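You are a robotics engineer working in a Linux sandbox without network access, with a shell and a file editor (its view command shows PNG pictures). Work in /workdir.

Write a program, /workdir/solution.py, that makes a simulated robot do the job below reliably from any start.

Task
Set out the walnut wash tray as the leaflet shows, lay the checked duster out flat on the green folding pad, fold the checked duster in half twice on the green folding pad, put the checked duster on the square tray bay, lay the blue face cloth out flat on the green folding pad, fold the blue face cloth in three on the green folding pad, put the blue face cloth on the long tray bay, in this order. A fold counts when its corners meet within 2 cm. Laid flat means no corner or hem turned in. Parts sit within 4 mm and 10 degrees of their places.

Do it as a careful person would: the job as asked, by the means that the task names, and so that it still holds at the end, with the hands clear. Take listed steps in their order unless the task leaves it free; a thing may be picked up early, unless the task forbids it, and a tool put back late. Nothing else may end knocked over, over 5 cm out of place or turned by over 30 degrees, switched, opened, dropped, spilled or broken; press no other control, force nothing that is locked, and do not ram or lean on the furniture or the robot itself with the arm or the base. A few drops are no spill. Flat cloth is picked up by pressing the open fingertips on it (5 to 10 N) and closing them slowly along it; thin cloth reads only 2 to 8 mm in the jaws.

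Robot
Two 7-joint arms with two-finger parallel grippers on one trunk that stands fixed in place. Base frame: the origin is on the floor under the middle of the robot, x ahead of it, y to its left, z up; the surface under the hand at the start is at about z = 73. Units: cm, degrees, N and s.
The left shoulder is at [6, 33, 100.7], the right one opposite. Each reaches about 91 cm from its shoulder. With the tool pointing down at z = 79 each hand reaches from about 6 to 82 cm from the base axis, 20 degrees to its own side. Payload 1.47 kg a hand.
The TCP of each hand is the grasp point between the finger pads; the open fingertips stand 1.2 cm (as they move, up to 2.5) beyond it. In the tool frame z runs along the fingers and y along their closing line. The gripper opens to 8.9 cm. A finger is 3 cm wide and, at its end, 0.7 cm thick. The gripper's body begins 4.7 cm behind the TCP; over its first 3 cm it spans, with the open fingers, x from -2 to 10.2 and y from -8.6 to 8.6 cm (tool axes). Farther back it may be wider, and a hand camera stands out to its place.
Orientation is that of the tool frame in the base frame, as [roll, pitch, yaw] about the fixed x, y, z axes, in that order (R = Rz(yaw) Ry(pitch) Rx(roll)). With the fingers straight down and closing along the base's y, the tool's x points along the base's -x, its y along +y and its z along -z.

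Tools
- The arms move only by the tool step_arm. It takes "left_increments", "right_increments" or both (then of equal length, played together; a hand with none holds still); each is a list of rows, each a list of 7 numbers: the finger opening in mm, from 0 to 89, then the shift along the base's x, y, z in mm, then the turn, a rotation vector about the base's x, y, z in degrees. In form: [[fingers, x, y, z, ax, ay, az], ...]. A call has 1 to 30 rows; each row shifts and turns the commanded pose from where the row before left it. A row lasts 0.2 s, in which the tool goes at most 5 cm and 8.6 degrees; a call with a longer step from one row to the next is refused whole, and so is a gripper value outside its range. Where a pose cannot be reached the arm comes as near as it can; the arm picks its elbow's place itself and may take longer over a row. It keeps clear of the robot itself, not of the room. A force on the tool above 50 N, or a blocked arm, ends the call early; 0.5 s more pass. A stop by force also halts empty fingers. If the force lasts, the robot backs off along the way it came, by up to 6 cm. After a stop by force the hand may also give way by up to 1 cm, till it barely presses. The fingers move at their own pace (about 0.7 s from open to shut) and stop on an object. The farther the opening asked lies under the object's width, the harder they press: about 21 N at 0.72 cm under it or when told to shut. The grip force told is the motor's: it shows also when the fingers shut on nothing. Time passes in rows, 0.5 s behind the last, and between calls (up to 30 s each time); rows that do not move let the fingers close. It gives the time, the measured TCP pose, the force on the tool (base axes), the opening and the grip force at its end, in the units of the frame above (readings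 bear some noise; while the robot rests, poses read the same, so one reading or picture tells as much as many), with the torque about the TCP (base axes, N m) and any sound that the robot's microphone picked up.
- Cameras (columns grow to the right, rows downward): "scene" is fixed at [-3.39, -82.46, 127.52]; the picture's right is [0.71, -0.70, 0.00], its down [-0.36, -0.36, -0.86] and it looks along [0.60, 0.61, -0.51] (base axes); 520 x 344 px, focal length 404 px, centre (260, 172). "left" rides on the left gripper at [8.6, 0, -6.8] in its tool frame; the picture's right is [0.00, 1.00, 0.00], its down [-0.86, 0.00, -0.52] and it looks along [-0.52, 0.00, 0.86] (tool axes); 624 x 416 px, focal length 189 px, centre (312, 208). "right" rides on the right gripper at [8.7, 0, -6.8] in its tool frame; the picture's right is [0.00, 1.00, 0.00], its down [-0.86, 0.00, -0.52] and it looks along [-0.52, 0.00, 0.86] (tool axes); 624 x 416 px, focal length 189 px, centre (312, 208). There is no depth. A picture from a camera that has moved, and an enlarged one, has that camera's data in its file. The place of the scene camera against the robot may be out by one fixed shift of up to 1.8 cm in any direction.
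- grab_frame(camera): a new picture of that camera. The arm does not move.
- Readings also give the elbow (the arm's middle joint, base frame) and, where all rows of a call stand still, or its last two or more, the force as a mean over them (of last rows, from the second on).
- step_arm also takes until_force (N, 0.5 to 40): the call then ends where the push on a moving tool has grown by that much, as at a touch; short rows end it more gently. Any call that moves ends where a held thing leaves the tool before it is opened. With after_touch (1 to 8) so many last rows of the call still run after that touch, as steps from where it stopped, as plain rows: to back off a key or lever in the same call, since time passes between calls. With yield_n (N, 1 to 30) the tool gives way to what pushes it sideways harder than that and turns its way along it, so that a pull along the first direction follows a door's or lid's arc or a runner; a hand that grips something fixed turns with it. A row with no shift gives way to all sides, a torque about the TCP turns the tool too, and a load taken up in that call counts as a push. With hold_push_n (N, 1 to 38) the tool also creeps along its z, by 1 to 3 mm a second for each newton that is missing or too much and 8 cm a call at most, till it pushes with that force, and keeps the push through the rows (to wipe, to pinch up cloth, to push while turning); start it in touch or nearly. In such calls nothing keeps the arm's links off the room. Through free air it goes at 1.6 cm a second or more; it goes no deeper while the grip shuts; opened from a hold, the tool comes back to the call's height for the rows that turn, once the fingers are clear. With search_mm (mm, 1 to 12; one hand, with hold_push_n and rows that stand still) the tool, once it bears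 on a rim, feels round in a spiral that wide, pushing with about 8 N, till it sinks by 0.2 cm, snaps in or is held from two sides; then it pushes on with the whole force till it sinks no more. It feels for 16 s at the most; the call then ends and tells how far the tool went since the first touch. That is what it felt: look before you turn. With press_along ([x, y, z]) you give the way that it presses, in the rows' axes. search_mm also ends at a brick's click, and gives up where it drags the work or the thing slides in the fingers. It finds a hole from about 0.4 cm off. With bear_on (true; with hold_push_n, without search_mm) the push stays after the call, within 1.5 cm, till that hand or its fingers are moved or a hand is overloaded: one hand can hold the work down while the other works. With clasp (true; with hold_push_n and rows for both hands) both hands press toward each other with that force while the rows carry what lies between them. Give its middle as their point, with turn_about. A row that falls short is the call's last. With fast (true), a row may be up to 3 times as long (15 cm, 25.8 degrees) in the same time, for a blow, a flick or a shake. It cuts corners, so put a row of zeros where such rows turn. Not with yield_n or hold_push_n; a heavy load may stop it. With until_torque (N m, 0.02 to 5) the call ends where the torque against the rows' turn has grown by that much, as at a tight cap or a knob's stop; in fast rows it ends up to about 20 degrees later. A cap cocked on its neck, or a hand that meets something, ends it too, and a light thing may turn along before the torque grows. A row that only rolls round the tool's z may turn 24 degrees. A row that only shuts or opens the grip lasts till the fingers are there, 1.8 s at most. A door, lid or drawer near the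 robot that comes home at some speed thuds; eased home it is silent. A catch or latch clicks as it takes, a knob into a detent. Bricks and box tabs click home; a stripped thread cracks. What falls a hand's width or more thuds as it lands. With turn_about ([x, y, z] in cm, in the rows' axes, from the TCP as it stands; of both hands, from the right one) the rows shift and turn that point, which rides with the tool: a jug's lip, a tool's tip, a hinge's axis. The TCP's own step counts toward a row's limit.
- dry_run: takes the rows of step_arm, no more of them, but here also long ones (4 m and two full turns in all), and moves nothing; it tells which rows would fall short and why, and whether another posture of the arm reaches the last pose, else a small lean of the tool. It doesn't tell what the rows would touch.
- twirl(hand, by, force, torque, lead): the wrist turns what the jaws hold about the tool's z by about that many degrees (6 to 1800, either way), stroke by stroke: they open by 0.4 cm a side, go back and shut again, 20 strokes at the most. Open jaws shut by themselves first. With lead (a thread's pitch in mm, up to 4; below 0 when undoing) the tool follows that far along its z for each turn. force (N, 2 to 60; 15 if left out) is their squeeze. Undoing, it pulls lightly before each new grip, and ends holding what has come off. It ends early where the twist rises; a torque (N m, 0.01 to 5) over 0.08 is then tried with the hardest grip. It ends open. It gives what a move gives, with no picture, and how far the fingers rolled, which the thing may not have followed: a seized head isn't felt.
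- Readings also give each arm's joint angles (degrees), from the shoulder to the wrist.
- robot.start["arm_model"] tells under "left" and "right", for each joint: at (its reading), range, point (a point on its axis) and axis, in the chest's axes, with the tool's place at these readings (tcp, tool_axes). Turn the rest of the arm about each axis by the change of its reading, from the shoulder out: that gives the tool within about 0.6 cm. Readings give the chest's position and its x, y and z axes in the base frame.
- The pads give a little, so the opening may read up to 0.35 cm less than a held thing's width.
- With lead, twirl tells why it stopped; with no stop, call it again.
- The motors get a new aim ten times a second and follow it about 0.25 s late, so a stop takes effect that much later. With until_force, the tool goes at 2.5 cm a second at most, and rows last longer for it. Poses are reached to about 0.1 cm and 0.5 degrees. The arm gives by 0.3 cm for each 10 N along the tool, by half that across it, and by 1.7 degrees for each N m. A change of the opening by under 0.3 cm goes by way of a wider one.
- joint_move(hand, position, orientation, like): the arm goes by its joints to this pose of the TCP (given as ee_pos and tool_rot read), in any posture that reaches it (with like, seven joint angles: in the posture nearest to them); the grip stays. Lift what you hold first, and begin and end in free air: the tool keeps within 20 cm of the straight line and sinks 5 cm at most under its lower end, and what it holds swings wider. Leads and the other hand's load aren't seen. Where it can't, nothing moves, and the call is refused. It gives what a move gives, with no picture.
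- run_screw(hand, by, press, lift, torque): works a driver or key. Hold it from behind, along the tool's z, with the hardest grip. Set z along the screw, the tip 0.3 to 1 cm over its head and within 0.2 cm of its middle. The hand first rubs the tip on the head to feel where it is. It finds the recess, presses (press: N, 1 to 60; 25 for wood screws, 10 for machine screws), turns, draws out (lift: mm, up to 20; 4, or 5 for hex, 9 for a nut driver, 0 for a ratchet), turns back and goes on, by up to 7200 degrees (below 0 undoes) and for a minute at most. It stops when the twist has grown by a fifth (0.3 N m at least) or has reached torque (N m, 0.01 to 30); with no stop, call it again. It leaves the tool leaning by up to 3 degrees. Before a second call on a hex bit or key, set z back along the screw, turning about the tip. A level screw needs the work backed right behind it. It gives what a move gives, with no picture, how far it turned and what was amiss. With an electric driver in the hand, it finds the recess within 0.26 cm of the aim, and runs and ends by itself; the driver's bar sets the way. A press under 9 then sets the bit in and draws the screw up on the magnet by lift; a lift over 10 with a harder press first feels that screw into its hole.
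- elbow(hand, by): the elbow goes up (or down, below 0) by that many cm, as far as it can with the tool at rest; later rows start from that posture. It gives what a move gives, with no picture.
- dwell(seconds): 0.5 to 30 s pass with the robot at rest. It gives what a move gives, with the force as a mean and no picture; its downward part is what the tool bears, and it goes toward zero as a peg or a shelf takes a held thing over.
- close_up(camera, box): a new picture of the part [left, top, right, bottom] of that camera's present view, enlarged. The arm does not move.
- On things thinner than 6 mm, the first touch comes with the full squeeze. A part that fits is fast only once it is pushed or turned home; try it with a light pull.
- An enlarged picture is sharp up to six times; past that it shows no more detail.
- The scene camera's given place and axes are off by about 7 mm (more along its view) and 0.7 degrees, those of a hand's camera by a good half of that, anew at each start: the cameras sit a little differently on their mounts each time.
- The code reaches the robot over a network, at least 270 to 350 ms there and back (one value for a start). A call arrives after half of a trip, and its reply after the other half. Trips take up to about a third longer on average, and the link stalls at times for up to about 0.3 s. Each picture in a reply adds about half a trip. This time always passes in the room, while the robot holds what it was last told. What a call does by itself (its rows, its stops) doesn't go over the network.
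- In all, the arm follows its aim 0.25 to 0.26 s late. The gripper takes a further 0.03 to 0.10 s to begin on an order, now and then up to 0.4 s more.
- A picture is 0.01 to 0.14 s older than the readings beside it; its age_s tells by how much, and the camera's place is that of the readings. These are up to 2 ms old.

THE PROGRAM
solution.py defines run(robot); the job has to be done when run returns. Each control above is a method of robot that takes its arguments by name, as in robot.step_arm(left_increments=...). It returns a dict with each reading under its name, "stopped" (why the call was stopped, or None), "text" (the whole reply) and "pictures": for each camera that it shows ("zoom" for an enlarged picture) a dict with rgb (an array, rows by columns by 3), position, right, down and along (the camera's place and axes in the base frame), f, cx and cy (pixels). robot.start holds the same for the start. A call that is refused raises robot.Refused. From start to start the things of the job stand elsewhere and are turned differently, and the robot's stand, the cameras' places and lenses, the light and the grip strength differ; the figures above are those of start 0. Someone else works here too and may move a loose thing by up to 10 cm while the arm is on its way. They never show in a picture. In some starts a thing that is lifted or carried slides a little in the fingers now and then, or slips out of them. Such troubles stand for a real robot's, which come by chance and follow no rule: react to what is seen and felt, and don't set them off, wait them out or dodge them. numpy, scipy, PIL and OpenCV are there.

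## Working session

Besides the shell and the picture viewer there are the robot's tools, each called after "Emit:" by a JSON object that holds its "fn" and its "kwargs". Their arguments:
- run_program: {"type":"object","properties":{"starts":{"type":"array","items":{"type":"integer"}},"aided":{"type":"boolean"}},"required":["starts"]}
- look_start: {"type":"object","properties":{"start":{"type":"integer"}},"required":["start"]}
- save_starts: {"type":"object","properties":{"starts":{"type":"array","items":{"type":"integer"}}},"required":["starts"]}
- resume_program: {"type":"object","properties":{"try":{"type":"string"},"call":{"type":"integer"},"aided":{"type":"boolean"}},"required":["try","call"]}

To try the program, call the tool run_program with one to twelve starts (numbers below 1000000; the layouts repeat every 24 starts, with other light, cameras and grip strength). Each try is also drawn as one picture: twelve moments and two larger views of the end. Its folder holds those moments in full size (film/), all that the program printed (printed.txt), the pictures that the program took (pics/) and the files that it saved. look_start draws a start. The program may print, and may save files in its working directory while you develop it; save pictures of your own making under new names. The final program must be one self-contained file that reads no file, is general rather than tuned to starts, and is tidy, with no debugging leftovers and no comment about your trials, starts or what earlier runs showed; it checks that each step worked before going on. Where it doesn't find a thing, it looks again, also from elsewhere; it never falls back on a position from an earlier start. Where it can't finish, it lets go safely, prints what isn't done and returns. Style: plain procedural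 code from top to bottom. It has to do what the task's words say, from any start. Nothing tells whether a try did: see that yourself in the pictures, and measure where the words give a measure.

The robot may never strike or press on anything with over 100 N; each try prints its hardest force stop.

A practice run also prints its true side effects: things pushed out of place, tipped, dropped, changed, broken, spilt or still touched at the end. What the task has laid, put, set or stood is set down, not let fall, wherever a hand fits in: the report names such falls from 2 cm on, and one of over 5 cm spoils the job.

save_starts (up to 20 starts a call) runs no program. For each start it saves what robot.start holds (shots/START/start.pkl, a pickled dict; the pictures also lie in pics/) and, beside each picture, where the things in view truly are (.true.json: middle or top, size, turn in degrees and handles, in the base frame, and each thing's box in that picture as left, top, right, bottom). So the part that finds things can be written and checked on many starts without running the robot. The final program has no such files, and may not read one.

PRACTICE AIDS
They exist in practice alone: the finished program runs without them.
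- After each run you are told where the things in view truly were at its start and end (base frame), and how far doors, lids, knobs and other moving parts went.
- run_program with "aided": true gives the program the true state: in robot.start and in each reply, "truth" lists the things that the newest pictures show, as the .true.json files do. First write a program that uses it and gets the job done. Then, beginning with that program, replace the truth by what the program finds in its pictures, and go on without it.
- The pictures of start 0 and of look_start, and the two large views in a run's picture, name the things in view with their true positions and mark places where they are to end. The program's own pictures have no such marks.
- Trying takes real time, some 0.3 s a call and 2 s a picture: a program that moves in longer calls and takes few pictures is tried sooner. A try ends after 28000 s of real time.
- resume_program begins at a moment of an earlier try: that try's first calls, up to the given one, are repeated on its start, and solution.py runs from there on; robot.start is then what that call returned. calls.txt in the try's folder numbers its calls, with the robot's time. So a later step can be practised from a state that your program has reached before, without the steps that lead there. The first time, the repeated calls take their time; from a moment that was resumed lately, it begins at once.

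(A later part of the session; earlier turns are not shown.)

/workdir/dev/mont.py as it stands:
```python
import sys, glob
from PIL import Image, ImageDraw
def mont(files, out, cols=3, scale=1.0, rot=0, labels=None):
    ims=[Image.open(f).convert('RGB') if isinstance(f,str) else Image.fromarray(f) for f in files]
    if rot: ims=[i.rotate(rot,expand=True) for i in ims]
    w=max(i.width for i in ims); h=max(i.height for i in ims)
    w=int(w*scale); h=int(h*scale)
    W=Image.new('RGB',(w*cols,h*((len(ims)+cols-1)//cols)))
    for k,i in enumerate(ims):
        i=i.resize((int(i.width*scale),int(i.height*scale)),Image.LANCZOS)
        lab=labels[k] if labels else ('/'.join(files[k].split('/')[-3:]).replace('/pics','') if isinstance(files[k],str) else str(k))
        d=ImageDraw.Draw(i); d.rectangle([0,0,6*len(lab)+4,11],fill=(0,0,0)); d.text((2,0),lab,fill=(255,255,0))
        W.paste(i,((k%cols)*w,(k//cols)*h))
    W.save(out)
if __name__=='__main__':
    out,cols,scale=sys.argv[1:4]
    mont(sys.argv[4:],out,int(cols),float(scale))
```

Emit:
{"fn": "run_program", "kwargs": {"starts": [1], "aided": true}}

```text
start 1: the program ran to its end; ended at 26 s after 14 calls; force stops 0; side effects: wash duster is still touched; picture: runs/005_start1/film.png
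truly, at the start (base frame, cm): white soap dish middle [74.7, 0.9, 74.2], turned -101.0 degrees; lilac guest soap middle [73.0, 21.9, 74.2], turned 25.0 degrees; teal tooth mug middle [76.5, -12.9, 77.2], turned -168.0 degrees; green shampoo bottle middle [70.5, -25.4, 76.6], turned -102.0 degrees; orange shower gel bottle middle [70.1, -36.2, 76.6], turned 90.0 degrees; pink lotion bottle middle [80.8, -29.3, 76.6], turned 148.0 degrees; checked duster middle [46.2, 28.5, 75.0]; green folding pad top [50.5, -1.5, 73.3], turned 90.0 degrees; square tray bay top [44.3, -31.2, 73.6], turned 90.0 degrees; blue face cloth middle [62.8, 29.7, 75.2]; long tray bay top [50.5, -46.6, 73.6], turned 90.0 degrees; walnut wash tray middle [50.5, -37.5, 73.9], turned -90.0 degrees
truly, at the end (base frame, cm): white soap dish middle [74.7, 0.9, 74.2], turned -101.0 degrees; lilac guest soap middle [73.0, 21.9, 74.2], turned 25.0 degrees; teal tooth mug middle [76.5, -12.9, 77.2], turned -168.0 degrees; green shampoo bottle middle [70.5, -25.4, 76.6], turned -102.0 degrees; orange shower gel bottle middle [70.1, -36.2, 76.6], turned 90.0 degrees; pink lotion bottle middle [80.8, -29.3, 76.6], turned 148.0 degrees; checked duster middle [45.5, 3.4, 108.0]; green folding pad top [50.5, -1.5, 73.3], turned 90.0 degrees; square tray bay top [44.3, -31.2, 73.6], turned 90.0 degrees; blue face cloth middle [62.8, 29.7, 75.2]; long tray bay top [50.5, -46.6, 73.6], turned 90.0 degrees; walnut wash tray middle [50.5, -37.5, 73.9], turned -90.0 degrees
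ght_tool_rot: [-180.0, 0.0, -180.0]
right_wrist_force: [-0.6, 0.7, 0.0]
right_wrist_torque: [0.0, 0.02, 0.0]
right_width: 8.89
right_grasp_force: 0.0
right_joint angles: [-67.4, -16.3, 68.9, 116.0, 16.1, 70.7, 175.3]
right_elbow: [8.04, -25.22, 129.42]
left joints allow a turn about the tool's z of: [0.0, -360.0]
chest position: [-0.01, 0.01, 100.7]
chest axes: [[1.0, 0.0, 0.0], [0.0, 1.0, 0.0], [0.0, 0.0, 1.0]]
stopped in row 5 (left hand): the force on the tool changed by as much as was asked; the commanded pose now lies on the row's line, as far along as the tool got
[pinch] t=10.8 rt=41 L[46.3, 28.48, 75.94] w1.02 F[-0.1, 0.6, 5.9] R[50.48, -26.53, 100.38] w8.89 F[-1.0, -0.1, -0.6]
     c=[[37.7, 23.5, 73.1], [54.4, 25.2, 73.1], [50.7, 34.4, 74.0], [41.4, 36.9, 73.7]] top=77.2
clock: 10.8
left_ee_pos: [46.3, 28.48, 75.94]
left_tool_rot: [-179.9, 0.3, -179.8]
left_wrist_force: [-0.1, 0.6, 5.9]
left_mean force: [-0.12, -0.19, 7.01]
left_wrist_torque: [0.0, -0.02, 0.05]
left_width: 1.02
left_grasp_force: 25.0
left_joint angles: [11.6, 12.1, -4.9, 142.7, 2.7, 25.0, -175.5]
left_elbow: [16.88, 31.21, 128.02]
right_ee_pos: [50.48, -26.53, 100.38]
right_tool_rot: [-180.0, 0.0, -180.0]
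right_wrist_force: [-1.0, -0.1, -0.6]
right_mean force: [-0.04, -0.05, 0.1]
right_wrist_torque: [0.02, 0.01, -0.01]
right_width: 8.89
right_grasp_force: 0.0
right_joint angles: [-67.4, -16.3, 68.9, 116.0, 16.1, 70.7, 175.3]
right_elbow: [8.04, -25.22, 129.42]
left joints allow a turn about the tool's z of: [0.0, -360.0]
chest position: [-0.02, -0.0, 100.7]
chest axes: [[1.0, 0.0, 0.0001], [0.0, 1.0, 0.0001], [-0.0001, -0.0001, 1.0]]
[up] t=15.1 rt=71 L[46.02, 28.46, 111.56] w0.98 F[-0.2, 0.1, -0.7] R[50.49, -26.52, 100.37] w8.89 F[0.4, 0.0, 0.3]
     c=[[38.5, 29.3, 103.0], [40.7, 24.5, 104.1], [51.9, 25.4, 105.9], [51.8, 31.6, 104.8]] top=112.9
[over] t=18.4 rt=92 L[45.39, 3.59, 112.05] w0.98 F[-0.8, 0.5, 0.0] R[50.48, -26.52, 100.38] w8.89 F[0.2, -0.6, 0.4]
     c=[[37.9, 4.8, 103.5], [40.1, -0.4, 104.6], [51.3, 0.5, 106.4], [51.1, 6.7, 105.2]] top=113.3
[look] t=22.6 rt=112 L[45.4, 3.58, 112.04] w0.98 F[-0.1, -1.1, -0.7] R[45.42, -26.55, 91.98] w8.89 F[0.0, 0.3, 0.4]
     c=[[37.9, 4.5, 103.5], [40.1, -0.4, 104.6], [50.4, -0.5, 107.4], [51.2, 6.7, 105.2]] top=113.3
[look] t=25.8 rt=129 L[45.4, 3.58, 112.04] w0.98 F[-0.4, 0.0, 0.6] R[45.4, -26.52, 91.97] w8.89 F[0.2, -0.3, 0.7]
     c=[[37.9, 4.5, 103.5], [40.1, -0.4, 104.6], [50.4, -0.5, 107.4], [51.2, 6.7, 105.2]] top=113.3
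```

```bash
cd /workdir; d=$(ls -d runs/* | tail -1); python3 dev/mont.py dev/m.png 3 1 $(ls $d/pics/*.png | tail -n +4)
```

```text
(no output)
```

View /workdir/dev/m.png

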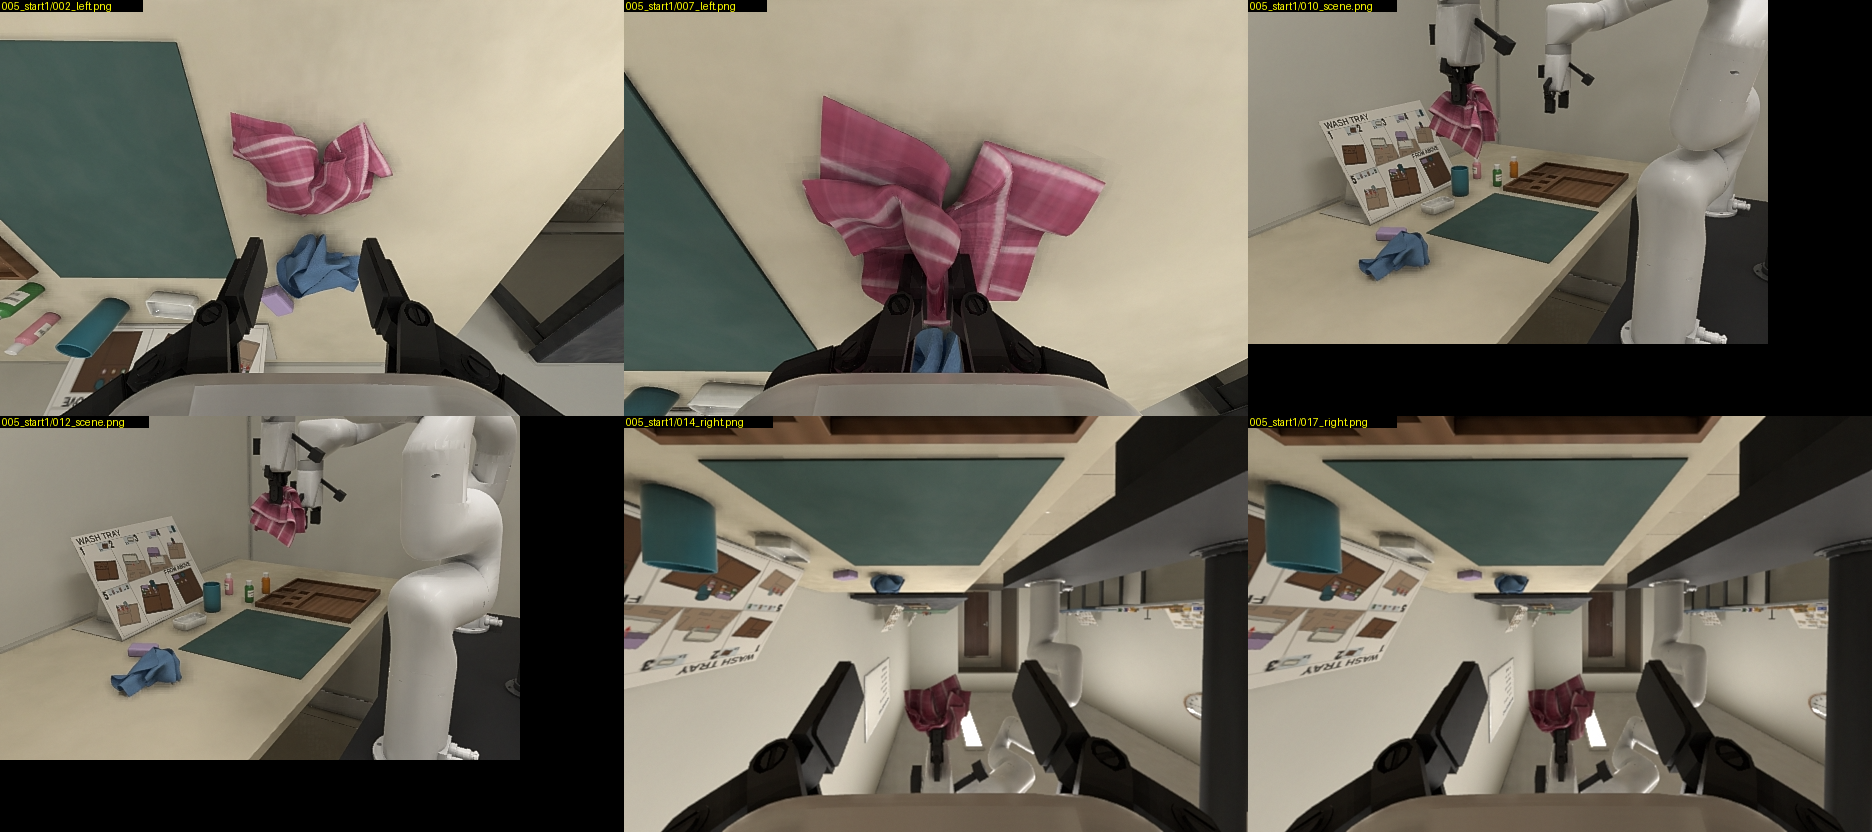

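```bash
cd /workdir; which gcc g++ cc clang tcc rustc go; python3 -c "import numba" ; python3 - <<'E'
import pickle
for i in range(24):
    s=pickle.load(open(f'/workdir/shots/{i}/start.pkl','rb'))
    print(i,[round(x) for x in s['left_joint angles']],[round(x) for x in s['right_joint angles']], [round(x) for x in s['left_ee_pos']],[round(x) for x in s['right_ee_pos']], s['left_tool_rot'], s['right_tool_rot'])
E
head -c 1500 runs/005_start1/printed.txt; ls runs/005_start1; python3 - <<'E'
import pickle
L=pickle.load(open('/workdir/runs/005_start1/log.pkl','rb'))
for w,r in L:
    if 'clock' in r: print(w, r['clock'], r['left_ee_pos'], r['left_joint angles'], r['right_joint angles'], r['stopped'] and r['stopped'][:30])
print(L[-1][1]['truth'])
E
```

```text
0 [40, -9, -12, 120, -2, 68, -151] [74, -41, -42, 125, -26, 88, -139] [44, 13, 100] [39, -25, 106] [-180.0, 0.0, 180.0] [180.0, 0.0, 180.0]
1 [38, -17, -15, 127, -5, 70, -154] [-40, -15, -3, 124, -1, 70, 138] [42, 19, 101] [35, -60, 101] [180.0, 0.0, -180.0] [-180.0, 0.0, -180.0]
2 [-32, -22, 24, 121, 9, 79, 169] [-66, -18, 31, 116, 9, 80, 142] [44, 35, 106] [41, -53, 107] [-180.0, 0.0, -180.0] [180.0, 0.0, -180.0]
3 [61, -24, -23, 120, -9, 82, -138] [-19, -16, -26, 128, -7, 66, 139] [37, 13, 108] [33, -62, 99] [-180.0, 0.0, -180.0] [180.0, 0.0, -180.0]
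4 [40, -12, -13, 115, -3, 77, -152] [79, -35, -45, 119, -24, 88, -139] [44, 15, 106] [41, -22, 108] [-180.0, 0.0, -180.0] [-180.0, 0.0, -180.0]
5 [19, -4, 4, 120, 0, 63, -157] [-40, -15, -3, 125, -1, 70, 137] [47, 15, 97] [35, -61, 101] [180.0, 0.0, 180.0] [180.0, 0.0, 180.0]
6 [40, -11, -13, 123, -3, 67, -152] [66, -26, -49, 120, -20, 78, -156] [44, 15, 100] [46, -29, 104] [-180.0, 0.0, 180.0] [180.0, 0.0, -180.0]
7 [84, -37, -48, 121, -27, 86, -136] [-31, 8, -7, 102, 1, 70, 141] [41, 21, 106] [47, -65, 100] [180.0, 0.1, -180.0] [-180.0, 0.1, 180.0]
8 [33, -12, -24, 120, -5, 71, -168] [-25, 8, -14, 94, 2, 79, 141] [48, 28, 102] [47, -64, 105] [180.0, 0.0, -180.0] [180.0, 0.0, 180.0]
9 [16, 2, 11, 113, 0, 65, -153] [-11, -18, -32, 124, -10, 72, 141] [49, 12, 98] [33, -62, 102] [-180.0, 0.0, -179.9] [180.0, 0.0, -180.0]
10 [81, -44, -47, 127, -31, 87, -135] [-2, 15, 33, 96, -8, 72, -148] [40, 24, 104] [54, -9, 100] [-180.0, 0.1, -179.9] [180.0, 0.0, 180.0]
11 [36, -26, -17, 129, -8, 76, -157] [36, -7, -7, 112, -1, 75, -150] [40, 24, 104] [45, -12, 104] [180.0, 0.0, 180.0] [-180.0, 0.0, 180.0]
12 [113, -50, -83, 100, -49, 88, -145] [-24, 26, 48, 90, -20, 73, -153] [57, 32, 100] [61, -19, 98] [-180.0, 0.0, -179.9] [180.0, 0.0, -180.0]
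13 [102, -21, -78, 119, -23, 67, -146] [-53, -16, 8, 118, 2, 77, 135] [49, 20, 97] [35, -60, 106] [180.0, 0.0, 180.0] [180.0, 0.0, -180.0]
14 [38, -20, -16, 124, -6, 75, -155] [-14, 8, -30, 97, 4, 76, 135] [42, 20, 104] [44, -68, 103] [-180.0, 0.0, -180.0] [180.0, 0.0, -180.0]
15 [-25, -18, 15, 126, 5, 71, 168] [-2, 9, -31, 101, 5, 71, 146] [45, 38, 102] [50, -60, 101] [180.0, 0.0, 180.0] [180.0, 0.0, 180.0]
16 [-90, 45, 108, 120, -43, 80, -146] [28, -2, 4, 109, 0, 73, -148] [49, 34, 97] [46, -8, 103] [-180.0, 0.0, -179.9] [-180.0, 0.0, -180.0]
17 [38, -18, -15, 126, -5, 71, -154] [69, -23, -53, 120, -19, 75, -157] [42, 19, 102] [47, -28, 102] [-180.0, 0.0, -180.0] [180.0, 0.0, -180.0]
18 [96, -24, -73, 121, -25, 68, -146] [-34, 8, -3, 101, 0, 72, 143] [49, 22, 97] [47, -64, 101] [-180.0, 0.0, -180.0] [-180.0, 0.0, -180.0]
19 [73, -28, -60, 118, -24, 78, -159] [-46, -16, 10, 119, 3, 76, 143] [48, 33, 103] [39, -56, 105] [180.0, 0.0, -179.9] [180.0, 0.0, 180.0]
20 [28, -4, 2, 119, 0, 65, -150] [65, -32, -47, 126, -23, 78, -152] [45, 11, 98] [43, -29, 103] [180.0, 0.0, -179.9] [180.0, 0.0, -180.0]
21 [39, -17, -14, 118, -4, 79, -154] [-39, -15, -3, 124, -1, 71, 138] [43, 18, 106] [35, -60, 102] [180.0, 0.0, -180.0] [-180.0, 0.0, -180.0]
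22 [35, -29, -17, 128, -8, 80, -158] [-29, 22, 49, 96, -17, 70, -156] [39, 25, 106] [60, -21, 98] [180.0, 0.0, -180.0] [180.0, 0.0, -180.0]
23 [90, -28, -69, 123, -27, 70, -146] [77, -11, -59, 119, -10, 67, -158] [48, 24, 97] [49, -22, 99] [180.0, 0.0, -180.0] [180.0, 0.0, -180.0]
[start] t=0.0 rt=-0 L[42.33, 18.68, 101.1] w8.87 F[0.4, 1.1, -0.5] R[35.23, -60.4, 101.43] w8.89 F[0.8, -1.1, 0.3]
     c=[[39.5, 19.3, 73.1], [50.8, 23.8, 74.9], [50.1, 36.2, 73.1], [40.3, 34.4, 73.2]] top=79.4
[above] t=2.7 rt=3 L[46.3, 28.52, 90.0] w6.0 F[0.1, -0.7, 0.3] R[50.52, -26.56, 100.38] w8.89 F[-0.3, 0.0, 0.4]
     c=[[39.5, 19.3, 73.1], [50.8, 23.8, 74.9], [50.1, 36.2, 73.1], [40.3, 34.4, 73.2]] top=79.4
[low] t=4.8 rt=8 L[46.23, 28.48, 76.97] w6.0 F[-0.4, -0.3, 0.5] R[50.48, -26.52, 100.37] w8.89 F[0.2, 0.2, 0.6]
     c=[[40.3, 34.0, 73.7], [44.3, 18.3, 73.1], [54.4, 27.2, 73.1], [46.4, 39.0, 73.5]] top=77.3
stopped stopped in row 5 (left hand): the force on the tool changed by as much as was asked; the commanded pose now lies on the row's line, as far along as the tool got
[touch] t=6.6 rt=17 L[46.19, 28.54, 75.77] w6.0 F[0.1, 0.4, 1.2] R[50.49, -26.53, 100.37] w8.89 F[-0.6, 0.7, 0.0]
     c=[[37.8, 20.8, 73.1], [44.4, 18.9, 73.6], [50.2, 36.1, 73.3], [41.2, 38.8, 73.7]] top=76.6
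clock: 6.6
left_ee_pos: [46.19, 28.54, 75.77]
left_tool_rot: [180.0, 0.0, -179.9]
left_wrist_force: [0.1, 0.4, 1.2]
left_wrist_torque: [0.0, 0.03, 0.02]
left_width: 6.0
left_grasp_force: 0.2
left_joint angles: [11.8, 12.3, -5.1, 142.8, 2.7, 24.9, -175.6]
left_elbow: [16.94, 30.96, 128.23]
right_ee_pos: [50.49, -26.53, 100.37]
right_tool_rot: [-180.0, 0.0, -180.0]
right_wrist_force: [-0.6, 0.7, 0.0]
right_wrist_torque: [0.0, 0.02, 0.0]
right_width: 8.89
right_grasp_force: 0.0
right_joincalls.txt
film
film.png
log.pkl
pics
printed.txt
solution.py
start 0.0 [42.33, 18.68, 101.1] [38.5, -17.3, -15.1, 126.7, -4.7, 70.1, -154.3] [-39.7, -14.8, -3.2, 124.5, -0.9, 70.3, 137.6] None
step 2.7 [46.3, 28.52, 90.0] [32.8, -8.0, -26.0, 136.5, -4.4, 50.7, -170.2] [-67.8, -16.1, 69.4, 115.8, 15.9, 70.9, 175.5] None
step 4.8 [46.23, 28.48, 76.97] [12.2, 10.3, -5.6, 142.6, 2.1, 27.3, -175.1] [-67.4, -16.3, 68.9, 116.1, 16.1, 70.6, 175.3] None
step 6.6 [46.19, 28.54, 75.77] [11.8, 12.3, -5.1, 142.8, 2.7, 24.9, -175.6] [-67.4, -16.3, 68.9, 116.0, 16.1, 70.7, 175.3] stopped in row 5 (left hand): 
step 10.8 [46.3, 28.48, 75.94] [11.6, 12.1, -4.9, 142.7, 2.7, 25.0, -175.5] [-67.4, -16.3, 68.9, 116.0, 16.1, 70.7, 175.3] None
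step 15.1 [46.02, 28.46, 111.56] [12.1, -13.9, -4.8, 107.0, -1.1, 86.9, -172.3] [-67.4, -16.3, 68.9, 116.1, 16.1, 70.7, 175.3] None
step 18.4 [45.39, 3.59, 112.05] [25.0, 3.9, 12.3, 87.2, -0.8, 89.0, -142.5] [-67.4, -16.3, 68.9, 116.1, 16.1, 70.7, 175.3] None
step 22.6 [45.4, 3.58, 112.04] [25.0, 3.9, 12.3, 87.2, -0.8, 88.9, -142.5] [-42.8, 5.3, 24.0, 133.0, 54.9, 78.2, 40.9] None
dwell 25.8 [45.4, 3.58, 112.04] [25.0, 3.9, 12.3, 87.2, -0.8, 89.0, -142.5] [-42.8, 5.2, 24.1, 133.0, 54.9, 78.1, 41.1] None
[{'name': 'white soap dish', 'centre': [74.7, 0.9, 74.2], 'size': [9.0, 5.6, 2.4], 'yaw': -101.0, 'tilt': 0, 'foot_top_z': [73.0, 75.4]}, {'name': 'lilac guest soap', 'centre': [73.0, 21.9, 74.2], 'size': [7.0, 4.0, 2.4], 'yaw': 25.0, 'tilt': 0, 'foot_top_z': [73.0, 75.4]}, {'name': 'teal tooth mug', 'centre': [76.5, -12.9, 77.2], 'size': [5.5, 5.5, 8.5], 'yaw': -168.0, 'tilt': 0, 'foot_top_z': [73.0, 81.5]}, {'name': 'green shampoo bottle', 'centre': [70.5, -25.4, 76.6], 'size': [3.0, 3.0, 7.2], 'yaw': -102.0, 'tilt': 0, 'foot_top_z': [73.0, 80.2]}, {'name': 'orange shower gel bottle', 'centre': [70.1, -36.2, 76.6], 'size': [3.0, 3.0, 7.2], 'yaw': 90.0, 'tilt': 0, 'foot_top_z': [73.0, 80.2]}, {'name': 'pink lotion bottle', 'centre': [80.8, -29.3, 76.6], 'size': [3.0, 3.0, 7.2], 'yaw': 148.0, 'tilt': 0, 'foot_top_z': [73.0, 80.2]}, {'name': 'checked duster', 'centre': [45.5, 3.4, 108.0], 'corners': [[37.9, 4.5, 103.5], [40.1, -0.4, 104.6], [50.4, -0.5, 107.4], [51.2, 6.7, 105.2]], 'top_z': 113.3}, {'name': 'green folding pad', 'top': [50.5, -1.5, 73.3], 'size': [34.0, 34.0], 'yaw': 90.0}, {'name': 'square tray bay', 'top': [44.3, -31.2, 73.6], 'size': [17.4, 17.4], 'yaw': 90.0}, {'name': 'blue face cloth', 'centre': [62.8, 29.7, 75.2], 'corners': [[56.8, 28.2, 74.6], [63.6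, 22.7, 75.2], [69.0, 36.3, 74.9], [61.4, 39.0, 73.1]], 'top_z': 78.7}, {'name': 'long tray bay', 'top': [50.5, -46.6, 73.6], 'size': [11.8, 29.9], 'yaw': 90.0}, {'name': 'walnut wash tray', 'centre': [50.5, -37.5, 73.9], 'size': [31.6, 31.5, 1.8], 'yaw': -90.0, 'tilt': 0, 'foot_top_z': [73.0, 74.8]}]which: no gcc in (/usr/local/sbin:/usr/local/bin:/usr/sbin:/usr/bin:/sbin:/bin)
which: no g++ in (/usr/local/sbin:/usr/local/bin:/usr/sbin:/usr/bin:/sbin:/bin)
which: no cc in (/usr/local/sbin:/usr/local/bin:/usr/sbin:/usr/bin:/sbin:/bin)
which: no clang in (/usr/local/sbin:/usr/local/bin:/usr/sbin:/usr/bin:/sbin:/bin)
which: no tcc in (/usr/local/sbin:/usr/local/bin:/usr/sbin:/usr/bin:/sbin:/bin)
which: no rustc in (/usr/local/sbin:/usr/local/bin:/usr/sbin:/usr/bin:/sbin:/bin)
which: no go in (/usr/local/sbin:/usr/local/bin:/usr/sbin:/usr/bin:/sbin:/bin)
Traceback (most recent call last):
  File "<string>", line 1, in <module>
    import numba
ModuleNotFoundError: No module named 'numba'
```

```bash
cd /workdir; cat > dev/lib1.py <<'E'
import math, time, pickle
import numpy as np
import cv2
from scipy.spatial.transform import Rotation as Rot

DOWN = np.diag([-1.0, 1.0, -1.0])
HANDS = ('left', 'right')
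S = {}
LOGF = []
def log(*a):
    LOGF.append(' '.join(str(x) for x in a)); open('log.txt','a').write(LOGF[-1]+'\n')

def tool(ang):
    """yaw, pitch (fingers swing away from the camera's side when positive), roll"""
    return Rot.from_euler('ZYX', [ang[0], -ang[1], ang[2]], degrees=True).as_matrix() @ DOWN

def init(robot):
    S['robot'] = robot; S['last'] = robot.start; S['log'] = []; S['t0']=time.time()
    S['grip'] = {h: min(89, 10*robot.start[h+'_width']) for h in HANDS}
    for h in HANDS:
        if robot.start[h+'_grasp_force']>3: S['grip'][h]=0
    S['truth'] = {}
    note(robot.start, 'start')
    S['ang'] = {}
    for h in HANDS:
        a = Rot.from_matrix(rot(h) @ DOWN.T).as_euler('ZYX', degrees=True)
        q = robot.start[h+'_joint angles']
        p = pos(h); az = math.degrees(math.atan2(p[1]-(33 if h=='left' else -33), p[0]-6))
        guess = az + 180 + (q[6] if h=='left' else -q[6])
        a[0] += 360*round((guess-a[0])/360); a[1] = -a[1]
        S['ang'][h] = a

def note(r, what):
    for t in r.get('truth', []) or []:
        S['truth'][t['name']] = t
    if 'left_ee_pos' in r: S['last'] = r
    S['log'].append((what, {k: v for k, v in r.items() if k != 'pictures'}))
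    return r

def save():
    pickle.dump(S['log'], open('log.pkl', 'wb'))

def pos(h): return np.array(S['last'][h + '_ee_pos'], float)
def rot(h): return Rot.from_euler('xyz', S['last'][h + '_tool_rot'], degrees=True).as_matrix()
def width(h): return S['last'][h+'_width']

def W(p=None, ang=None, g=None):
    return dict(p=p, ang=ang, g=g)

def path(*legs, **kw):
    """each leg: dict(left=W, right=W, step=cm per row, n=min rows)"""
    hands = [h for h in HANDS if any(h in l for l in legs)]
    cur = {h: [pos(h), np.array(S['ang'][h], float), S['grip'][h], rot(h)] for h in hands}
    rows = {h: [] for h in hands}
    for l in legs:
        goal = {}
        n = l.get('n', 1)
        for h in hands:
            w = l.get(h) or W()
            p = cur[h][0] if w['p'] is None else np.asarray(w['p'], float)
            a = cur[h][1] if w['ang'] is None else np.array((list(np.atleast_1d(w['ang']))+[0,0])[:3], float)
            g = cur[h][2] if w['g'] is None else w['g']
            goal[h] = p, a, g
            n = max(n, math.ceil(np.linalg.norm(p-cur[h][0])/l.get('step', 4.5)), math.ceil(np.linalg.norm(a-cur[h][1])/l.get('turn', 7.5)))
        for h in hands:
            p0, a0, g0, R0 = cur[h]; p, a, g = goal[h]
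            for i in range(1, n+1):
                R = tool(a0+(a-a0)*i/n)
                dr = Rot.from_matrix(R @ R0.T).as_rotvec(degrees=True)
                dr *= min(1, 8.5/max(1e-9,np.linalg.norm(dr)))
                R0 = Rot.from_rotvec(dr, degrees=True).as_matrix() @ R0
                gi = g0+(g-g0)*i/n if l.get('ease') else g
                rows[h].append([float(gi), *map(float, (p-p0)*10/n), *map(float, dr)])
            cur[h] = [p, a, g, R0]
    N = len(rows[hands[0]])
    for h in hands: S['ang'][h] = cur[h][1]; S['grip'][h] = cur[h][2]
    for i in range(0, N, 30):
        r = note(S['robot'].step_arm(**{h+'_increments': rows[h][i:i+30] for h in hands}, **kw), 'step')
        if r['stopped']:
            log('stopped', r['stopped'][:90]); break
    else:
        for h in hands:
            e = np.linalg.norm(pos(h)-cur[h][0]); ea=np.degrees(Rot.from_matrix(rot(h)@cur[h][3].T).magnitude())
            if (e > 1 or ea>3) and 'hold_push_n' not in kw: log('short', h, round(e,1), round(ea,1), cur[h][0].round(1), cur[h][1], r[h+'_joint angles'])
    return r

def mv(h, p=None, ang=None, g=None, step=4.5, n=1, **kw):
    return path({h: W(p, ang, g), 'step': step, 'n': n}, **kw)

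def jmove(h, p, ang, like=None):
    ang = np.array((list(np.atleast_1d(ang))+[0,0])[:3], float)
    if like is None:
        s = 1 if h=='left' else -1
        az = math.degrees(math.atan2(p[1]-33*s, p[0]-6))
        like = [-s*az, 0, 0, 120, 0, 60, s*(ang[0]-az-180)]
    r = note(S['robot'].joint_move(hand=h, position=[float(x) for x in p], orientation=[float(x) for x in Rot.from_matrix(tool(ang)).as_euler('xyz', degrees=True)], like=[float(x) for x in like]), 'jmove')
    S['ang'][h] = ang
    return r

def shot(c):
    return note(S['robot'].grab_frame(camera=c), 'shot '+c)['pictures'][c]

def zoom(c, box):
    return note(S['robot'].close_up(camera=c, box=[int(b) for b in box]), 'zoom '+c)['pictures']['zoom']

def project(pic, P):
    d = np.asarray(P, float) - pic['position']
    z = d @ pic['along']
    return np.stack([pic['cx'] + pic['f'] * (d @ pic['right']) / z, pic['cy'] + pic['f'] * (d @ pic['down']) / z], -1)

def rays(pic, uv):
    uv = np.asarray(uv, float)
    return pic['along'] + ((uv[..., :1]-pic['cx'])*pic['right'] + (uv[..., 1:]-pic['cy'])*pic['down'])/pic['f']

def on_plane(pic, uv, z):
    d = rays(pic, uv)
    return pic['position'] + d*((z-pic['position'][2])/d[..., 2:])

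def cam_model(h):
    p = pos(h); R = rot(h)
    return dict(position=p+R@[8.6,0,-6.8], right=R@[0,1,0], down=R@[-.856,0,-.517], along=R@[-.517,0,.856], f=189.3, cx=312, cy=208)

def zoom_at(c, P, half):
    pic = cam_model(c)
    u = project(pic, P)
    k = half*pic['f']/((np.asarray(P)-pic['position'])@pic['along'])
    k = min(k, 207)
    u = np.clip(u, [1.5*k, k], [624-1.5*k, 416-k])
    return zoom(c, [u[0]-1.5*k, u[1]-k, u[0]+1.5*k, u[1]+k])

def view_pose(P, dist, yaw, pitch=-20):
    """TCP so that the camera is at dist straight over P"""
    R = tool([yaw, pitch, 0])
    return np.asarray(P, float)+[0,0,dist]-R@[8.6,0,-6.8], [yaw, pitch, 0]

def tell(tag):
    r=S['last']
    log(f"[{tag}] t={r['clock']} rt={time.time()-S['t0']:.0f} L{r['left_ee_pos']} w{r['left_width']} F{r['left_wrist_force']} R{r['right_ee_pos']} w{r['right_width']} F{r['right_wrist_force']}")

def cloth_mask(rgb, kind):
    hsv = cv2.cvtColor(cv2.GaussianBlur(rgb,(0,0),0.8), cv2.COLOR_RGB2HSV)
    h, s, v = [hsv[...,i].astype(int) for i in range(3)]
    if kind=='duster': m = ((h>158)|(h<3))&(s>40)&(v>25)
    else: m = (h>96)&(h<118)&(s>45)&(v>25)
    m = cv2.morphologyEx(m.astype(np.uint8), cv2.MORPH_CLOSE, np.ones((5,5),np.uint8))
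    n, lab, st, _ = cv2.connectedComponentsWithStats(m)
    if n<2: return m
    return (lab==1+np.argmax(st[1:,4])).astype(np.uint8)

def outline(pic, kind, z):
    m = cloth_mask(pic['rgb'], kind)
    c = max(cv2.findContours(m, cv2.RETR_EXTERNAL, cv2.CHAIN_APPROX_NONE)[0], key=len)[:,0].astype(float)
    return on_plane(pic, c+0.5, z)

def pinch(hands, force=7, n=5):
    return path({**{h: W() for h in hands}, 'n':3}, {**{h: W(g=0) for h in hands}, 'n':n, 'ease':True}, {'n':1}, hold_push_n=force)
E
cat > dev/t3.py <<'E'
def run(robot):
    init(robot)
    kind = 'duster' if (int(robot.start['left_ee_pos'][0]*100)%2==0) else 'blue'
    name = 'checked duster' if kind=='duster' else 'blue face cloth'
    P=np.array(S['truth']['green folding pad']['top'])
    c=np.array(S['truth'][name]['centre'])
    jmove('right',P+[0,-35,30],90); tell('jr')
    p,a=view_pose(c,28,270)
    jmove('left',p,a); tell('jl')
    pic=zoom_at('left',c,14)
    o=outline(pic,kind,73.5); m=o.mean(0)
    k=np.argmax(np.linalg.norm(o-m,axis=1)); tip=o[k]
    near=o[np.linalg.norm(o-tip,axis=1)<4].mean(0); d=(near-tip)[:2]; d/=np.linalg.norm(d)
    g=tip[:2]+2.2*d
    yaw=(math.degrees(math.atan2(d[1],d[0]))+90)%180+90
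    log('tip',tip,'d',d,'yaw',yaw)
    path({'left':W([*g,82],yaw,30)},{'left':W([*g,76.5])}); tell('low')
    pinch(['left']); tell('pinch')
    shot('left')
    H=P+[-3,10,45]
    path({'left':W([*g,100])},{'left':W(H,270),'right':W(P+[-3,-12,30],[90,60,0])}); tell('up')
    shot('right'); shot('scene')
    mv('left',None,210); shot('right')
    mv('left',None,150); shot('right')
    path({'left':W(P+[-3,26,38],180),'right':W(P+[0,-40,30],90)},{'left':W(P+[-3,-12,3]),'step':3}); tell('laid')
    path({'left':W(g=40),'n':2},{'left':W(P+[-3,-12,12])},{'left':W(*view_pose(P+[0,5,0],38,180),89)})
    zoom_at('left',P+[0,5,0],22); tell('end')
    save()
E
cat dev/lib1.py dev/t3.py > solution.py
```

```text
(no output)
```

Emit:
{"fn": "run_program", "kwargs": {"starts": [0,1,2,3,4,5], "aided": true}}

```text
start 0: the program ran to its end; ended at 42 s after 16 calls; force stops 0; side effects: none; picture: runs/006_start0/film.png
truly, at the start (base frame, cm): white soap dish middle [74.2, -0.9, 74.2], turned -75.0 degrees; lilac guest soap middle [70.5, 12.4, 74.2], turned 88.0 degrees; teal tooth mug middle [73.8, -13.5, 77.2], turned -121.0 degrees; green shampoo bottle middle [72.5, -29.0, 76.6], turned -93.0 degrees; orange shower gel bottle middle [74.1, -38.0, 76.6], turned 12.0 degrees; pink lotion bottle middle [71.8, -22.5, 76.6], turned 65.0 degrees; checked duster middle [43.1, 19.0, 74.8]; green folding pad top [50.5, -11.5, 73.3], turned 90.0 degrees; square tray bay top [44.3, -41.2, 73.6], turned 90.0 degrees; blue face cloth middle [63.1, 24.0, 75.3]; long tray bay top [50.5, -56.6, 73.6], turned 90.0 degrees; walnut wash tray middle [50.5, -47.5, 73.9], turned -90.0 degrees
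truly, at the end (base frame, cm): white soap dish middle [74.2, -0.9, 74.2], turned -75.0 degrees; lilac guest soap middle [70.5, 12.4, 74.2], turned 88.0 degrees; teal tooth mug middle [73.8, -13.5, 77.2], turned -121.0 degrees; green shampoo bottle middle [72.5, -29.0, 76.6], turned -93.0 degrees; orange shower gel bottle middle [74.1, -38.0, 76.6], turned 12.0 degrees; pink lotion bottle middle [71.8, -22.5, 76.6], turned 65.0 degrees; checked duster middle [42.2, 19.2, 74.6]; green folding pad top [50.5, -11.5, 73.3], turned 90.0 degrees; square tray bay top [44.3, -41.2, 73.6], turned 90.0 degrees; blue face cloth middle [63.1, 24.0, 75.3]; long tray bay top [50.5, -56.6, 73.6], turned 90.0 degrees; walnut wash tray middle [50.5, -47.5, 73.9], turned -90.0 degrees

start 1: the program ran to its end; ended at 51 s after 16 calls; force stops 0; side effects: none; picture: runs/006_start1/film.png
truly, at the start (base frame, cm): white soap dish middle [74.7, 0.9, 74.2], turned -101.0 degrees; lilac guest soap middle [73.0, 21.9, 74.2], turned 25.0 degrees; teal tooth mug middle [76.5, -12.9, 77.2], turned -168.0 degrees; green shampoo bottle middle [70.5, -25.4, 76.6], turned -102.0 degrees; orange shower gel bottle middle [70.1, -36.2, 76.6], turned 90.0 degrees; pink lotion bottle middle [80.8, -29.3, 76.6], turned 148.0 degrees; checked duster middle [46.2, 28.5, 75.0]; green folding pad top [50.5, -1.5, 73.3], turned 90.0 degrees; square tray bay top [44.3, -31.2, 73.6], turned 90.0 degrees; blue face cloth middle [62.8, 29.7, 75.2]; long tray bay top [50.5, -46.6, 73.6], turned 90.0 degrees; walnut wash tray middle [50.5, -37.5, 73.9], turned -90.0 degrees
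truly, at the end (base frame, cm): white soap dish middle [74.7, 0.9, 74.2], turned -101.0 degrees; lilac guest soap middle [73.0, 21.9, 74.2], turned 25.0 degrees; teal tooth mug middle [76.5, -12.9, 77.2], turned -168.0 degrees; green shampoo bottle middle [70.5, -25.4, 76.6], turned -102.0 degrees; orange shower gel bottle middle [70.1, -36.2, 76.6], turned 90.0 degrees; pink lotion bottle middle [80.8, -29.3, 76.6], turned 148.0 degrees; checked duster middle [46.2, 28.5, 75.0]; green folding pad top [50.5, -1.5, 73.3], turned 90.0 degrees; square tray bay top [44.3, -31.2, 73.6], turned 90.0 degrees; blue face cloth middle [44.8, -6.1, 74.8]; long tray bay top [50.5, -46.6, 73.6], turned 90.0 degrees; walnut wash tray middle [50.5, -37.5, 73.9], turned -90.0 degrees

start 2: the program ran to its end; ended at 38 s after 16 calls; force stops 0; side effects: none; picture: runs/006_start2/film.png
truly, at the start (base frame, cm): white soap dish middle [68.3, 12.1, 74.2], turned -98.0 degrees; lilac guest soap middle [62.5, 27.7, 74.2], turned 56.0 degrees; teal tooth mug middle [66.5, -12.3, 77.2], turned -39.0 degrees; green shampoo bottle middle [65.5, -20.2, 76.6], turned -61.0 degrees; orange shower gel bottle middle [61.4, -5.0, 76.6], turned 177.0 degrees; pink lotion bottle middle [65.6, 3.7, 76.6], turned 81.0 degrees; checked duster middle [27.2, 39.6, 75.0]; green folding pad top [40.5, 8.5, 73.3], turned 90.0 degrees; square tray bay top [34.3, -21.2, 73.6], turned 90.0 degrees; blue face cloth middle [45.9, 36.1, 74.8]; long tray bay top [40.5, -36.6, 73.6], turned 90.0 degrees; walnut wash tray middle [40.5, -27.5, 73.9], turned -90.0 degrees
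truly, at the end (base frame, cm): white soap dish middle [68.3, 12.1, 74.2], turned -98.0 degrees; lilac guest soap middle [62.5, 27.7, 74.2], turned 56.0 degrees; teal tooth mug middle [66.5, -12.3, 77.2], turned -39.0 degrees; green shampoo bottle middle [65.5, -20.2, 76.6], turned -61.0 degrees; orange shower gel bottle middle [61.4, -5.0, 76.6], turned 177.0 degrees; pink lotion bottle middle [65.6, 3.7, 76.6], turned 81.0 degrees; checked duster middle [39.7, 10.3, 74.3]; green folding pad top [40.5, 8.5, 73.3], turned 90.0 degrees; square tray bay top [34.3, -21.2, 73.6], turned 90.0 degrees; blue face cloth middle [46.4, 35.9, 74.4]; long tray bay top [40.5, -36.6, 73.6], turned 90.0 degrees; walnut wash tray middle [40.5, -27.5, 73.9], turned -90.0 degrees

start 3: the program ran to its end; ended at 37 s after 16 calls; force stops 0; side effects: none; picture: runs/006_start3/film.png
truly, at the start (base frame, cm): white soap dish middle [71.1, -2.7, 74.2], turned -87.0 degrees; lilac guest soap middle [70.3, 11.3, 74.2], turned 56.0 degrees; teal tooth mug middle [68.9, -14.0, 77.2], turned -161.0 degrees; green shampoo bottle middle [69.6, -42.3, 76.6], turned -92.0 degrees; orange shower gel bottle middle [70.7, -26.9, 76.6], turned 104.0 degrees; pink lotion bottle middle [75.4, -37.0, 76.6], turned -172.0 degrees; checked duster middle [35.9, 15.7, 75.4]; green folding pad top [45.5, -6.5, 73.3], turned 90.0 degrees; square tray bay top [39.3, -36.2, 73.6], turned 90.0 degrees; blue face cloth middle [58.1, 25.9, 75.0]; long tray bay top [45.5, -51.6, 73.6], turned 90.0 degrees; walnut wash tray middle [45.5, -42.5, 73.9], turned -90.0 degrees
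truly, at the end (base frame, cm): white soap dish middle [71.1, -2.7, 74.2], turned -87.0 degrees; lilac guest soap middle [70.3, 11.3, 74.2], turned 56.0 degrees; teal tooth mug middle [68.9, -14.0, 77.2], turned -161.0 degrees; green shampoo bottle middle [69.6, -42.3, 76.6], turned -92.0 degrees; orange shower gel bottle middle [70.7, -26.9, 76.6], turned 104.0 degrees; pink lotion bottle middle [75.4, -37.0, 76.6], turned -172.0 degrees; checked duster middle [35.5, 15.5, 74.9]; green folding pad top [45.5, -6.5, 73.3], turned 90.0 degrees; square tray bay top [39.3, -36.2, 73.6], turned 90.0 degrees; blue face cloth middle [58.1, 25.9, 75.0]; long tray bay top [45.5, -51.6, 73.6], turned 90.0 degrees; walnut wash tray middle [45.5, -42.5, 73.9], turned -90.0 degrees

start 4: the program ran to its end; ended at 45 s after 16 calls; force stops 0; side effects: none; picture: runs/006_start4/film.png
truly, at the start (base frame, cm): white soap dish middle [68.6, 9.7, 74.2], turned 95.0 degrees; lilac guest soap middle [70.3, -6.7, 74.2], turned 148.0 degrees; teal tooth mug middle [71.3, -29.8, 77.2], turned 175.0 degrees; green shampoo bottle middle [67.8, -20.2, 76.6], turned -129.0 degrees; orange shower gel bottle middle [67.0, -39.1, 76.6], turned -18.0 degrees; pink lotion bottle middle [73.1, 1.2, 76.6], turned 86.0 degrees; checked duster middle [40.0, 30.1, 75.2]; green folding pad top [45.5, -1.5, 73.3], turned 90.0 degrees; square tray bay top [39.3, -31.2, 73.6], turned 90.0 degrees; blue face cloth middle [65.7, 31.2, 74.9]; long tray bay top [45.5, -46.6, 73.6], turned 90.0 degrees; walnut wash tray middle [45.5, -37.5, 73.9], turned -90.0 degrees
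truly, at the end (base frame, cm): white soap dish middle [68.6, 9.7, 74.2], turned 95.0 degrees; lilac guest soap middle [70.3, -6.7, 74.2], turned 148.0 degrees; teal tooth mug middle [71.3, -29.8, 77.2], turned 175.0 degrees; green shampoo bottle middle [67.8, -20.2, 76.6], turned -129.0 degrees; orange shower gel bottle middle [67.0, -39.1, 76.6], turned -18.0 degrees; pink lotion bottle middle [73.1, 1.2, 76.6], turned 86.0 degrees; checked duster middle [45.7, -1.3, 75.1]; green folding pad top [45.5, -1.5, 73.3], turned 90.0 degrees; square tray bay top [39.3, -31.2, 73.6], turned 90.0 degrees; blue face cloth middle [65.7, 31.2, 74.9]; long tray bay top [45.5, -46.6, 73.6], turned 90.0 degrees; walnut wash tray middle [45.5, -37.5, 73.9], turned -90.0 degrees

start 5: the program ran to its end; ended at 39 s after 16 calls; force stops 0; side effects: none; picture: runs/006_start5/film.png
truly, at the start (base frame, cm): white soap dish middle [63.7, -1.0, 74.2], turned -78.0 degrees; lilac guest soap middle [64.8, 14.9, 74.2], turned -172.0 degrees; teal tooth mug middle [64.5, -15.6, 77.2], turned -166.0 degrees; green shampoo bottle middle [67.9, -23.6, 76.6], turned 143.0 degrees; orange shower gel bottle middle [59.9, -36.1, 76.6], turned -115.0 degrees; pink lotion bottle middle [71.8, -34.2, 76.6], turned -104.0 degrees; checked duster middle [27.2, 24.7, 74.5]; green folding pad top [40.5, -1.5, 73.3], turned 90.0 degrees; square tray bay top [34.3, -31.2, 73.6], turned 90.0 degrees; blue face cloth middle [50.0, 35.5, 74.9]; long tray bay top [40.5, -46.6, 73.6], turned 90.0 degrees; walnut wash tray middle [40.5, -37.5, 73.9], turned -90.0 degrees; wash tray leaflet middle [82.1, -2.0, 86.3], turned -88.0 degrees
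truly, at the end (base frame, cm): white soap dish middle [63.7, -1.0, 74.2], turned -78.0 degrees; lilac guest soap middle [64.8, 14.9, 74.2], turned -172.0 degrees; teal tooth mug middle [64.5, -15.6, 77.2], turned -166.0 degrees; green shampoo bottle middle [67.9, -23.6, 76.6], turned 143.0 degrees; orange shower gel bottle middle [59.9, -36.1, 76.6], turned -115.0 degrees; pink lotion bottle middle [71.8, -34.2, 76.6], turned -104.0 degrees; checked duster middle [27.1, 24.3, 74.4]; green folding pad top [40.5, -1.5, 73.3], turned 90.0 degrees; square tray bay top [34.3, -31.2, 73.6], turned 90.0 degrees; blue face cloth middle [50.0, 35.5, 74.9]; long tray bay top [40.5, -46.6, 73.6], turned 90.0 degrees; walnut wash tray middle [40.5, -37.5, 73.9], turned -90.0 degrees
```

```bash
cd /workdir; for d in runs/006*; do echo $d; stat -c %y $d/film.png; tail -n 1 $d/log.txt; grep -h -E "pinch|short|stopped" $d/log.txt; done; python3 dev/mont.py dev/m.png 7 0.45 $(for d in runs/006*; do ls $d/pics/*.png | tail -n +4; done)
```

```text
runs/006_start0
1970-01-01 00:00:00.000000000 +0000
[end] t=41.9 rt=67 L[44.57, -6.48, 101.86] w8.85 F[-0.4, -0.2, 0.2] R[50.47, -51.55, 103.32] w8.88 F[0.2, -0.8, 0.7]
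[pinch] t=23.1 rt=37 L[36.98, 14.07, 75.85] w0.73 F[2.0, 0.6, 7.7] R[50.45, -46.5, 103.28] w8.88 F[-0.3, -1.2, -0.7]
stopped stopped in row 4 (left hand): the held thing left the tool; the commanded pose is now the 
runs/006_start1
1970-01-01 00:00:00.000000000 +0000
[end] t=50.8 rt=158 L[44.38, 3.25, 101.54] w8.9 F[0.1, 0.4, -0.3] R[50.46, -41.47, 103.36] w8.89 F[-0.5, 0.2, -0.3]
[pinch] t=25.0 rt=55 L[63.9, 24.38, 75.89] w0.63 F[-0.7, 0.0, 7.1] R[50.46, -36.63, 103.31] w8.89 F[-0.3, 0.3, -0.4]
runs/006_start2
1970-01-01 00:00:00.000000000 +0000
[end] t=37.8 rt=130 L[34.63, 13.17, 102.15] w8.86 F[0.3, 0.5, 0.4] R[40.43, -31.54, 103.33] w8.88 F[0.0, -0.1, -0.1]
[pinch] t=17.5 rt=52 L[24.33, 30.35, 75.83] w0.55 F[-1.2, 0.5, 8.3] R[40.45, -26.52, 103.29] w8.88 F[0.6, 0.1, -0.2]
runs/006_start3
1970-01-01 00:00:00.000000000 +0000
[end] t=35.9 rt=52 L[39.96, -1.23, 102.28] w8.86 F[-1.0, 0.0, 0.6] R[45.4, -46.53, 103.19] w8.83 F[-0.6, 0.6, 0.5]
[pinch] t=15.4 rt=20 L[28.19, 6.04, 75.85] w0.01 F[2.3, 2.3, 8.4] R[45.52, -41.47, 103.3] w8.83 F[0.0, -0.3, -0.9]
runs/006_start4
1970-01-01 00:00:00.000000000 +0000
[end] t=44.5 rt=131 L[39.47, 4.07, 101.71] w8.86 F[0.5, 0.7, 0.2] R[45.64, -41.32, 103.1] w8.86 F[0.2, 0.9, -0.8]
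[pinch] t=23.1 rt=51 L[34.87, 22.81, 75.71] w0.51 F[-0.6, -0.1, 7.6] R[45.48, -36.48, 103.26] w8.86 F[-0.4, -0.4, -0.8]
runs/006_start5
1970-01-01 00:00:00.000000000 +0000
[end] t=38.6 rt=79 L[34.74, 3.45, 102.0] w8.9 F[-0.6, -0.3, 0.7] R[40.48, -41.5, 103.29] w8.89 F[-0.2, 0.1, -0.6]
[pinch] t=20.2 rt=48 L[22.83, 15.25, 75.97] w0.67 F[0.9, -0.6, 7.9] R[40.51, -36.52, 103.31] w8.89 F[0.3, -0.3, 0.3]
stopped stopped in row 4 (left hand): the held thing left the tool; the commanded pose is now the 
```

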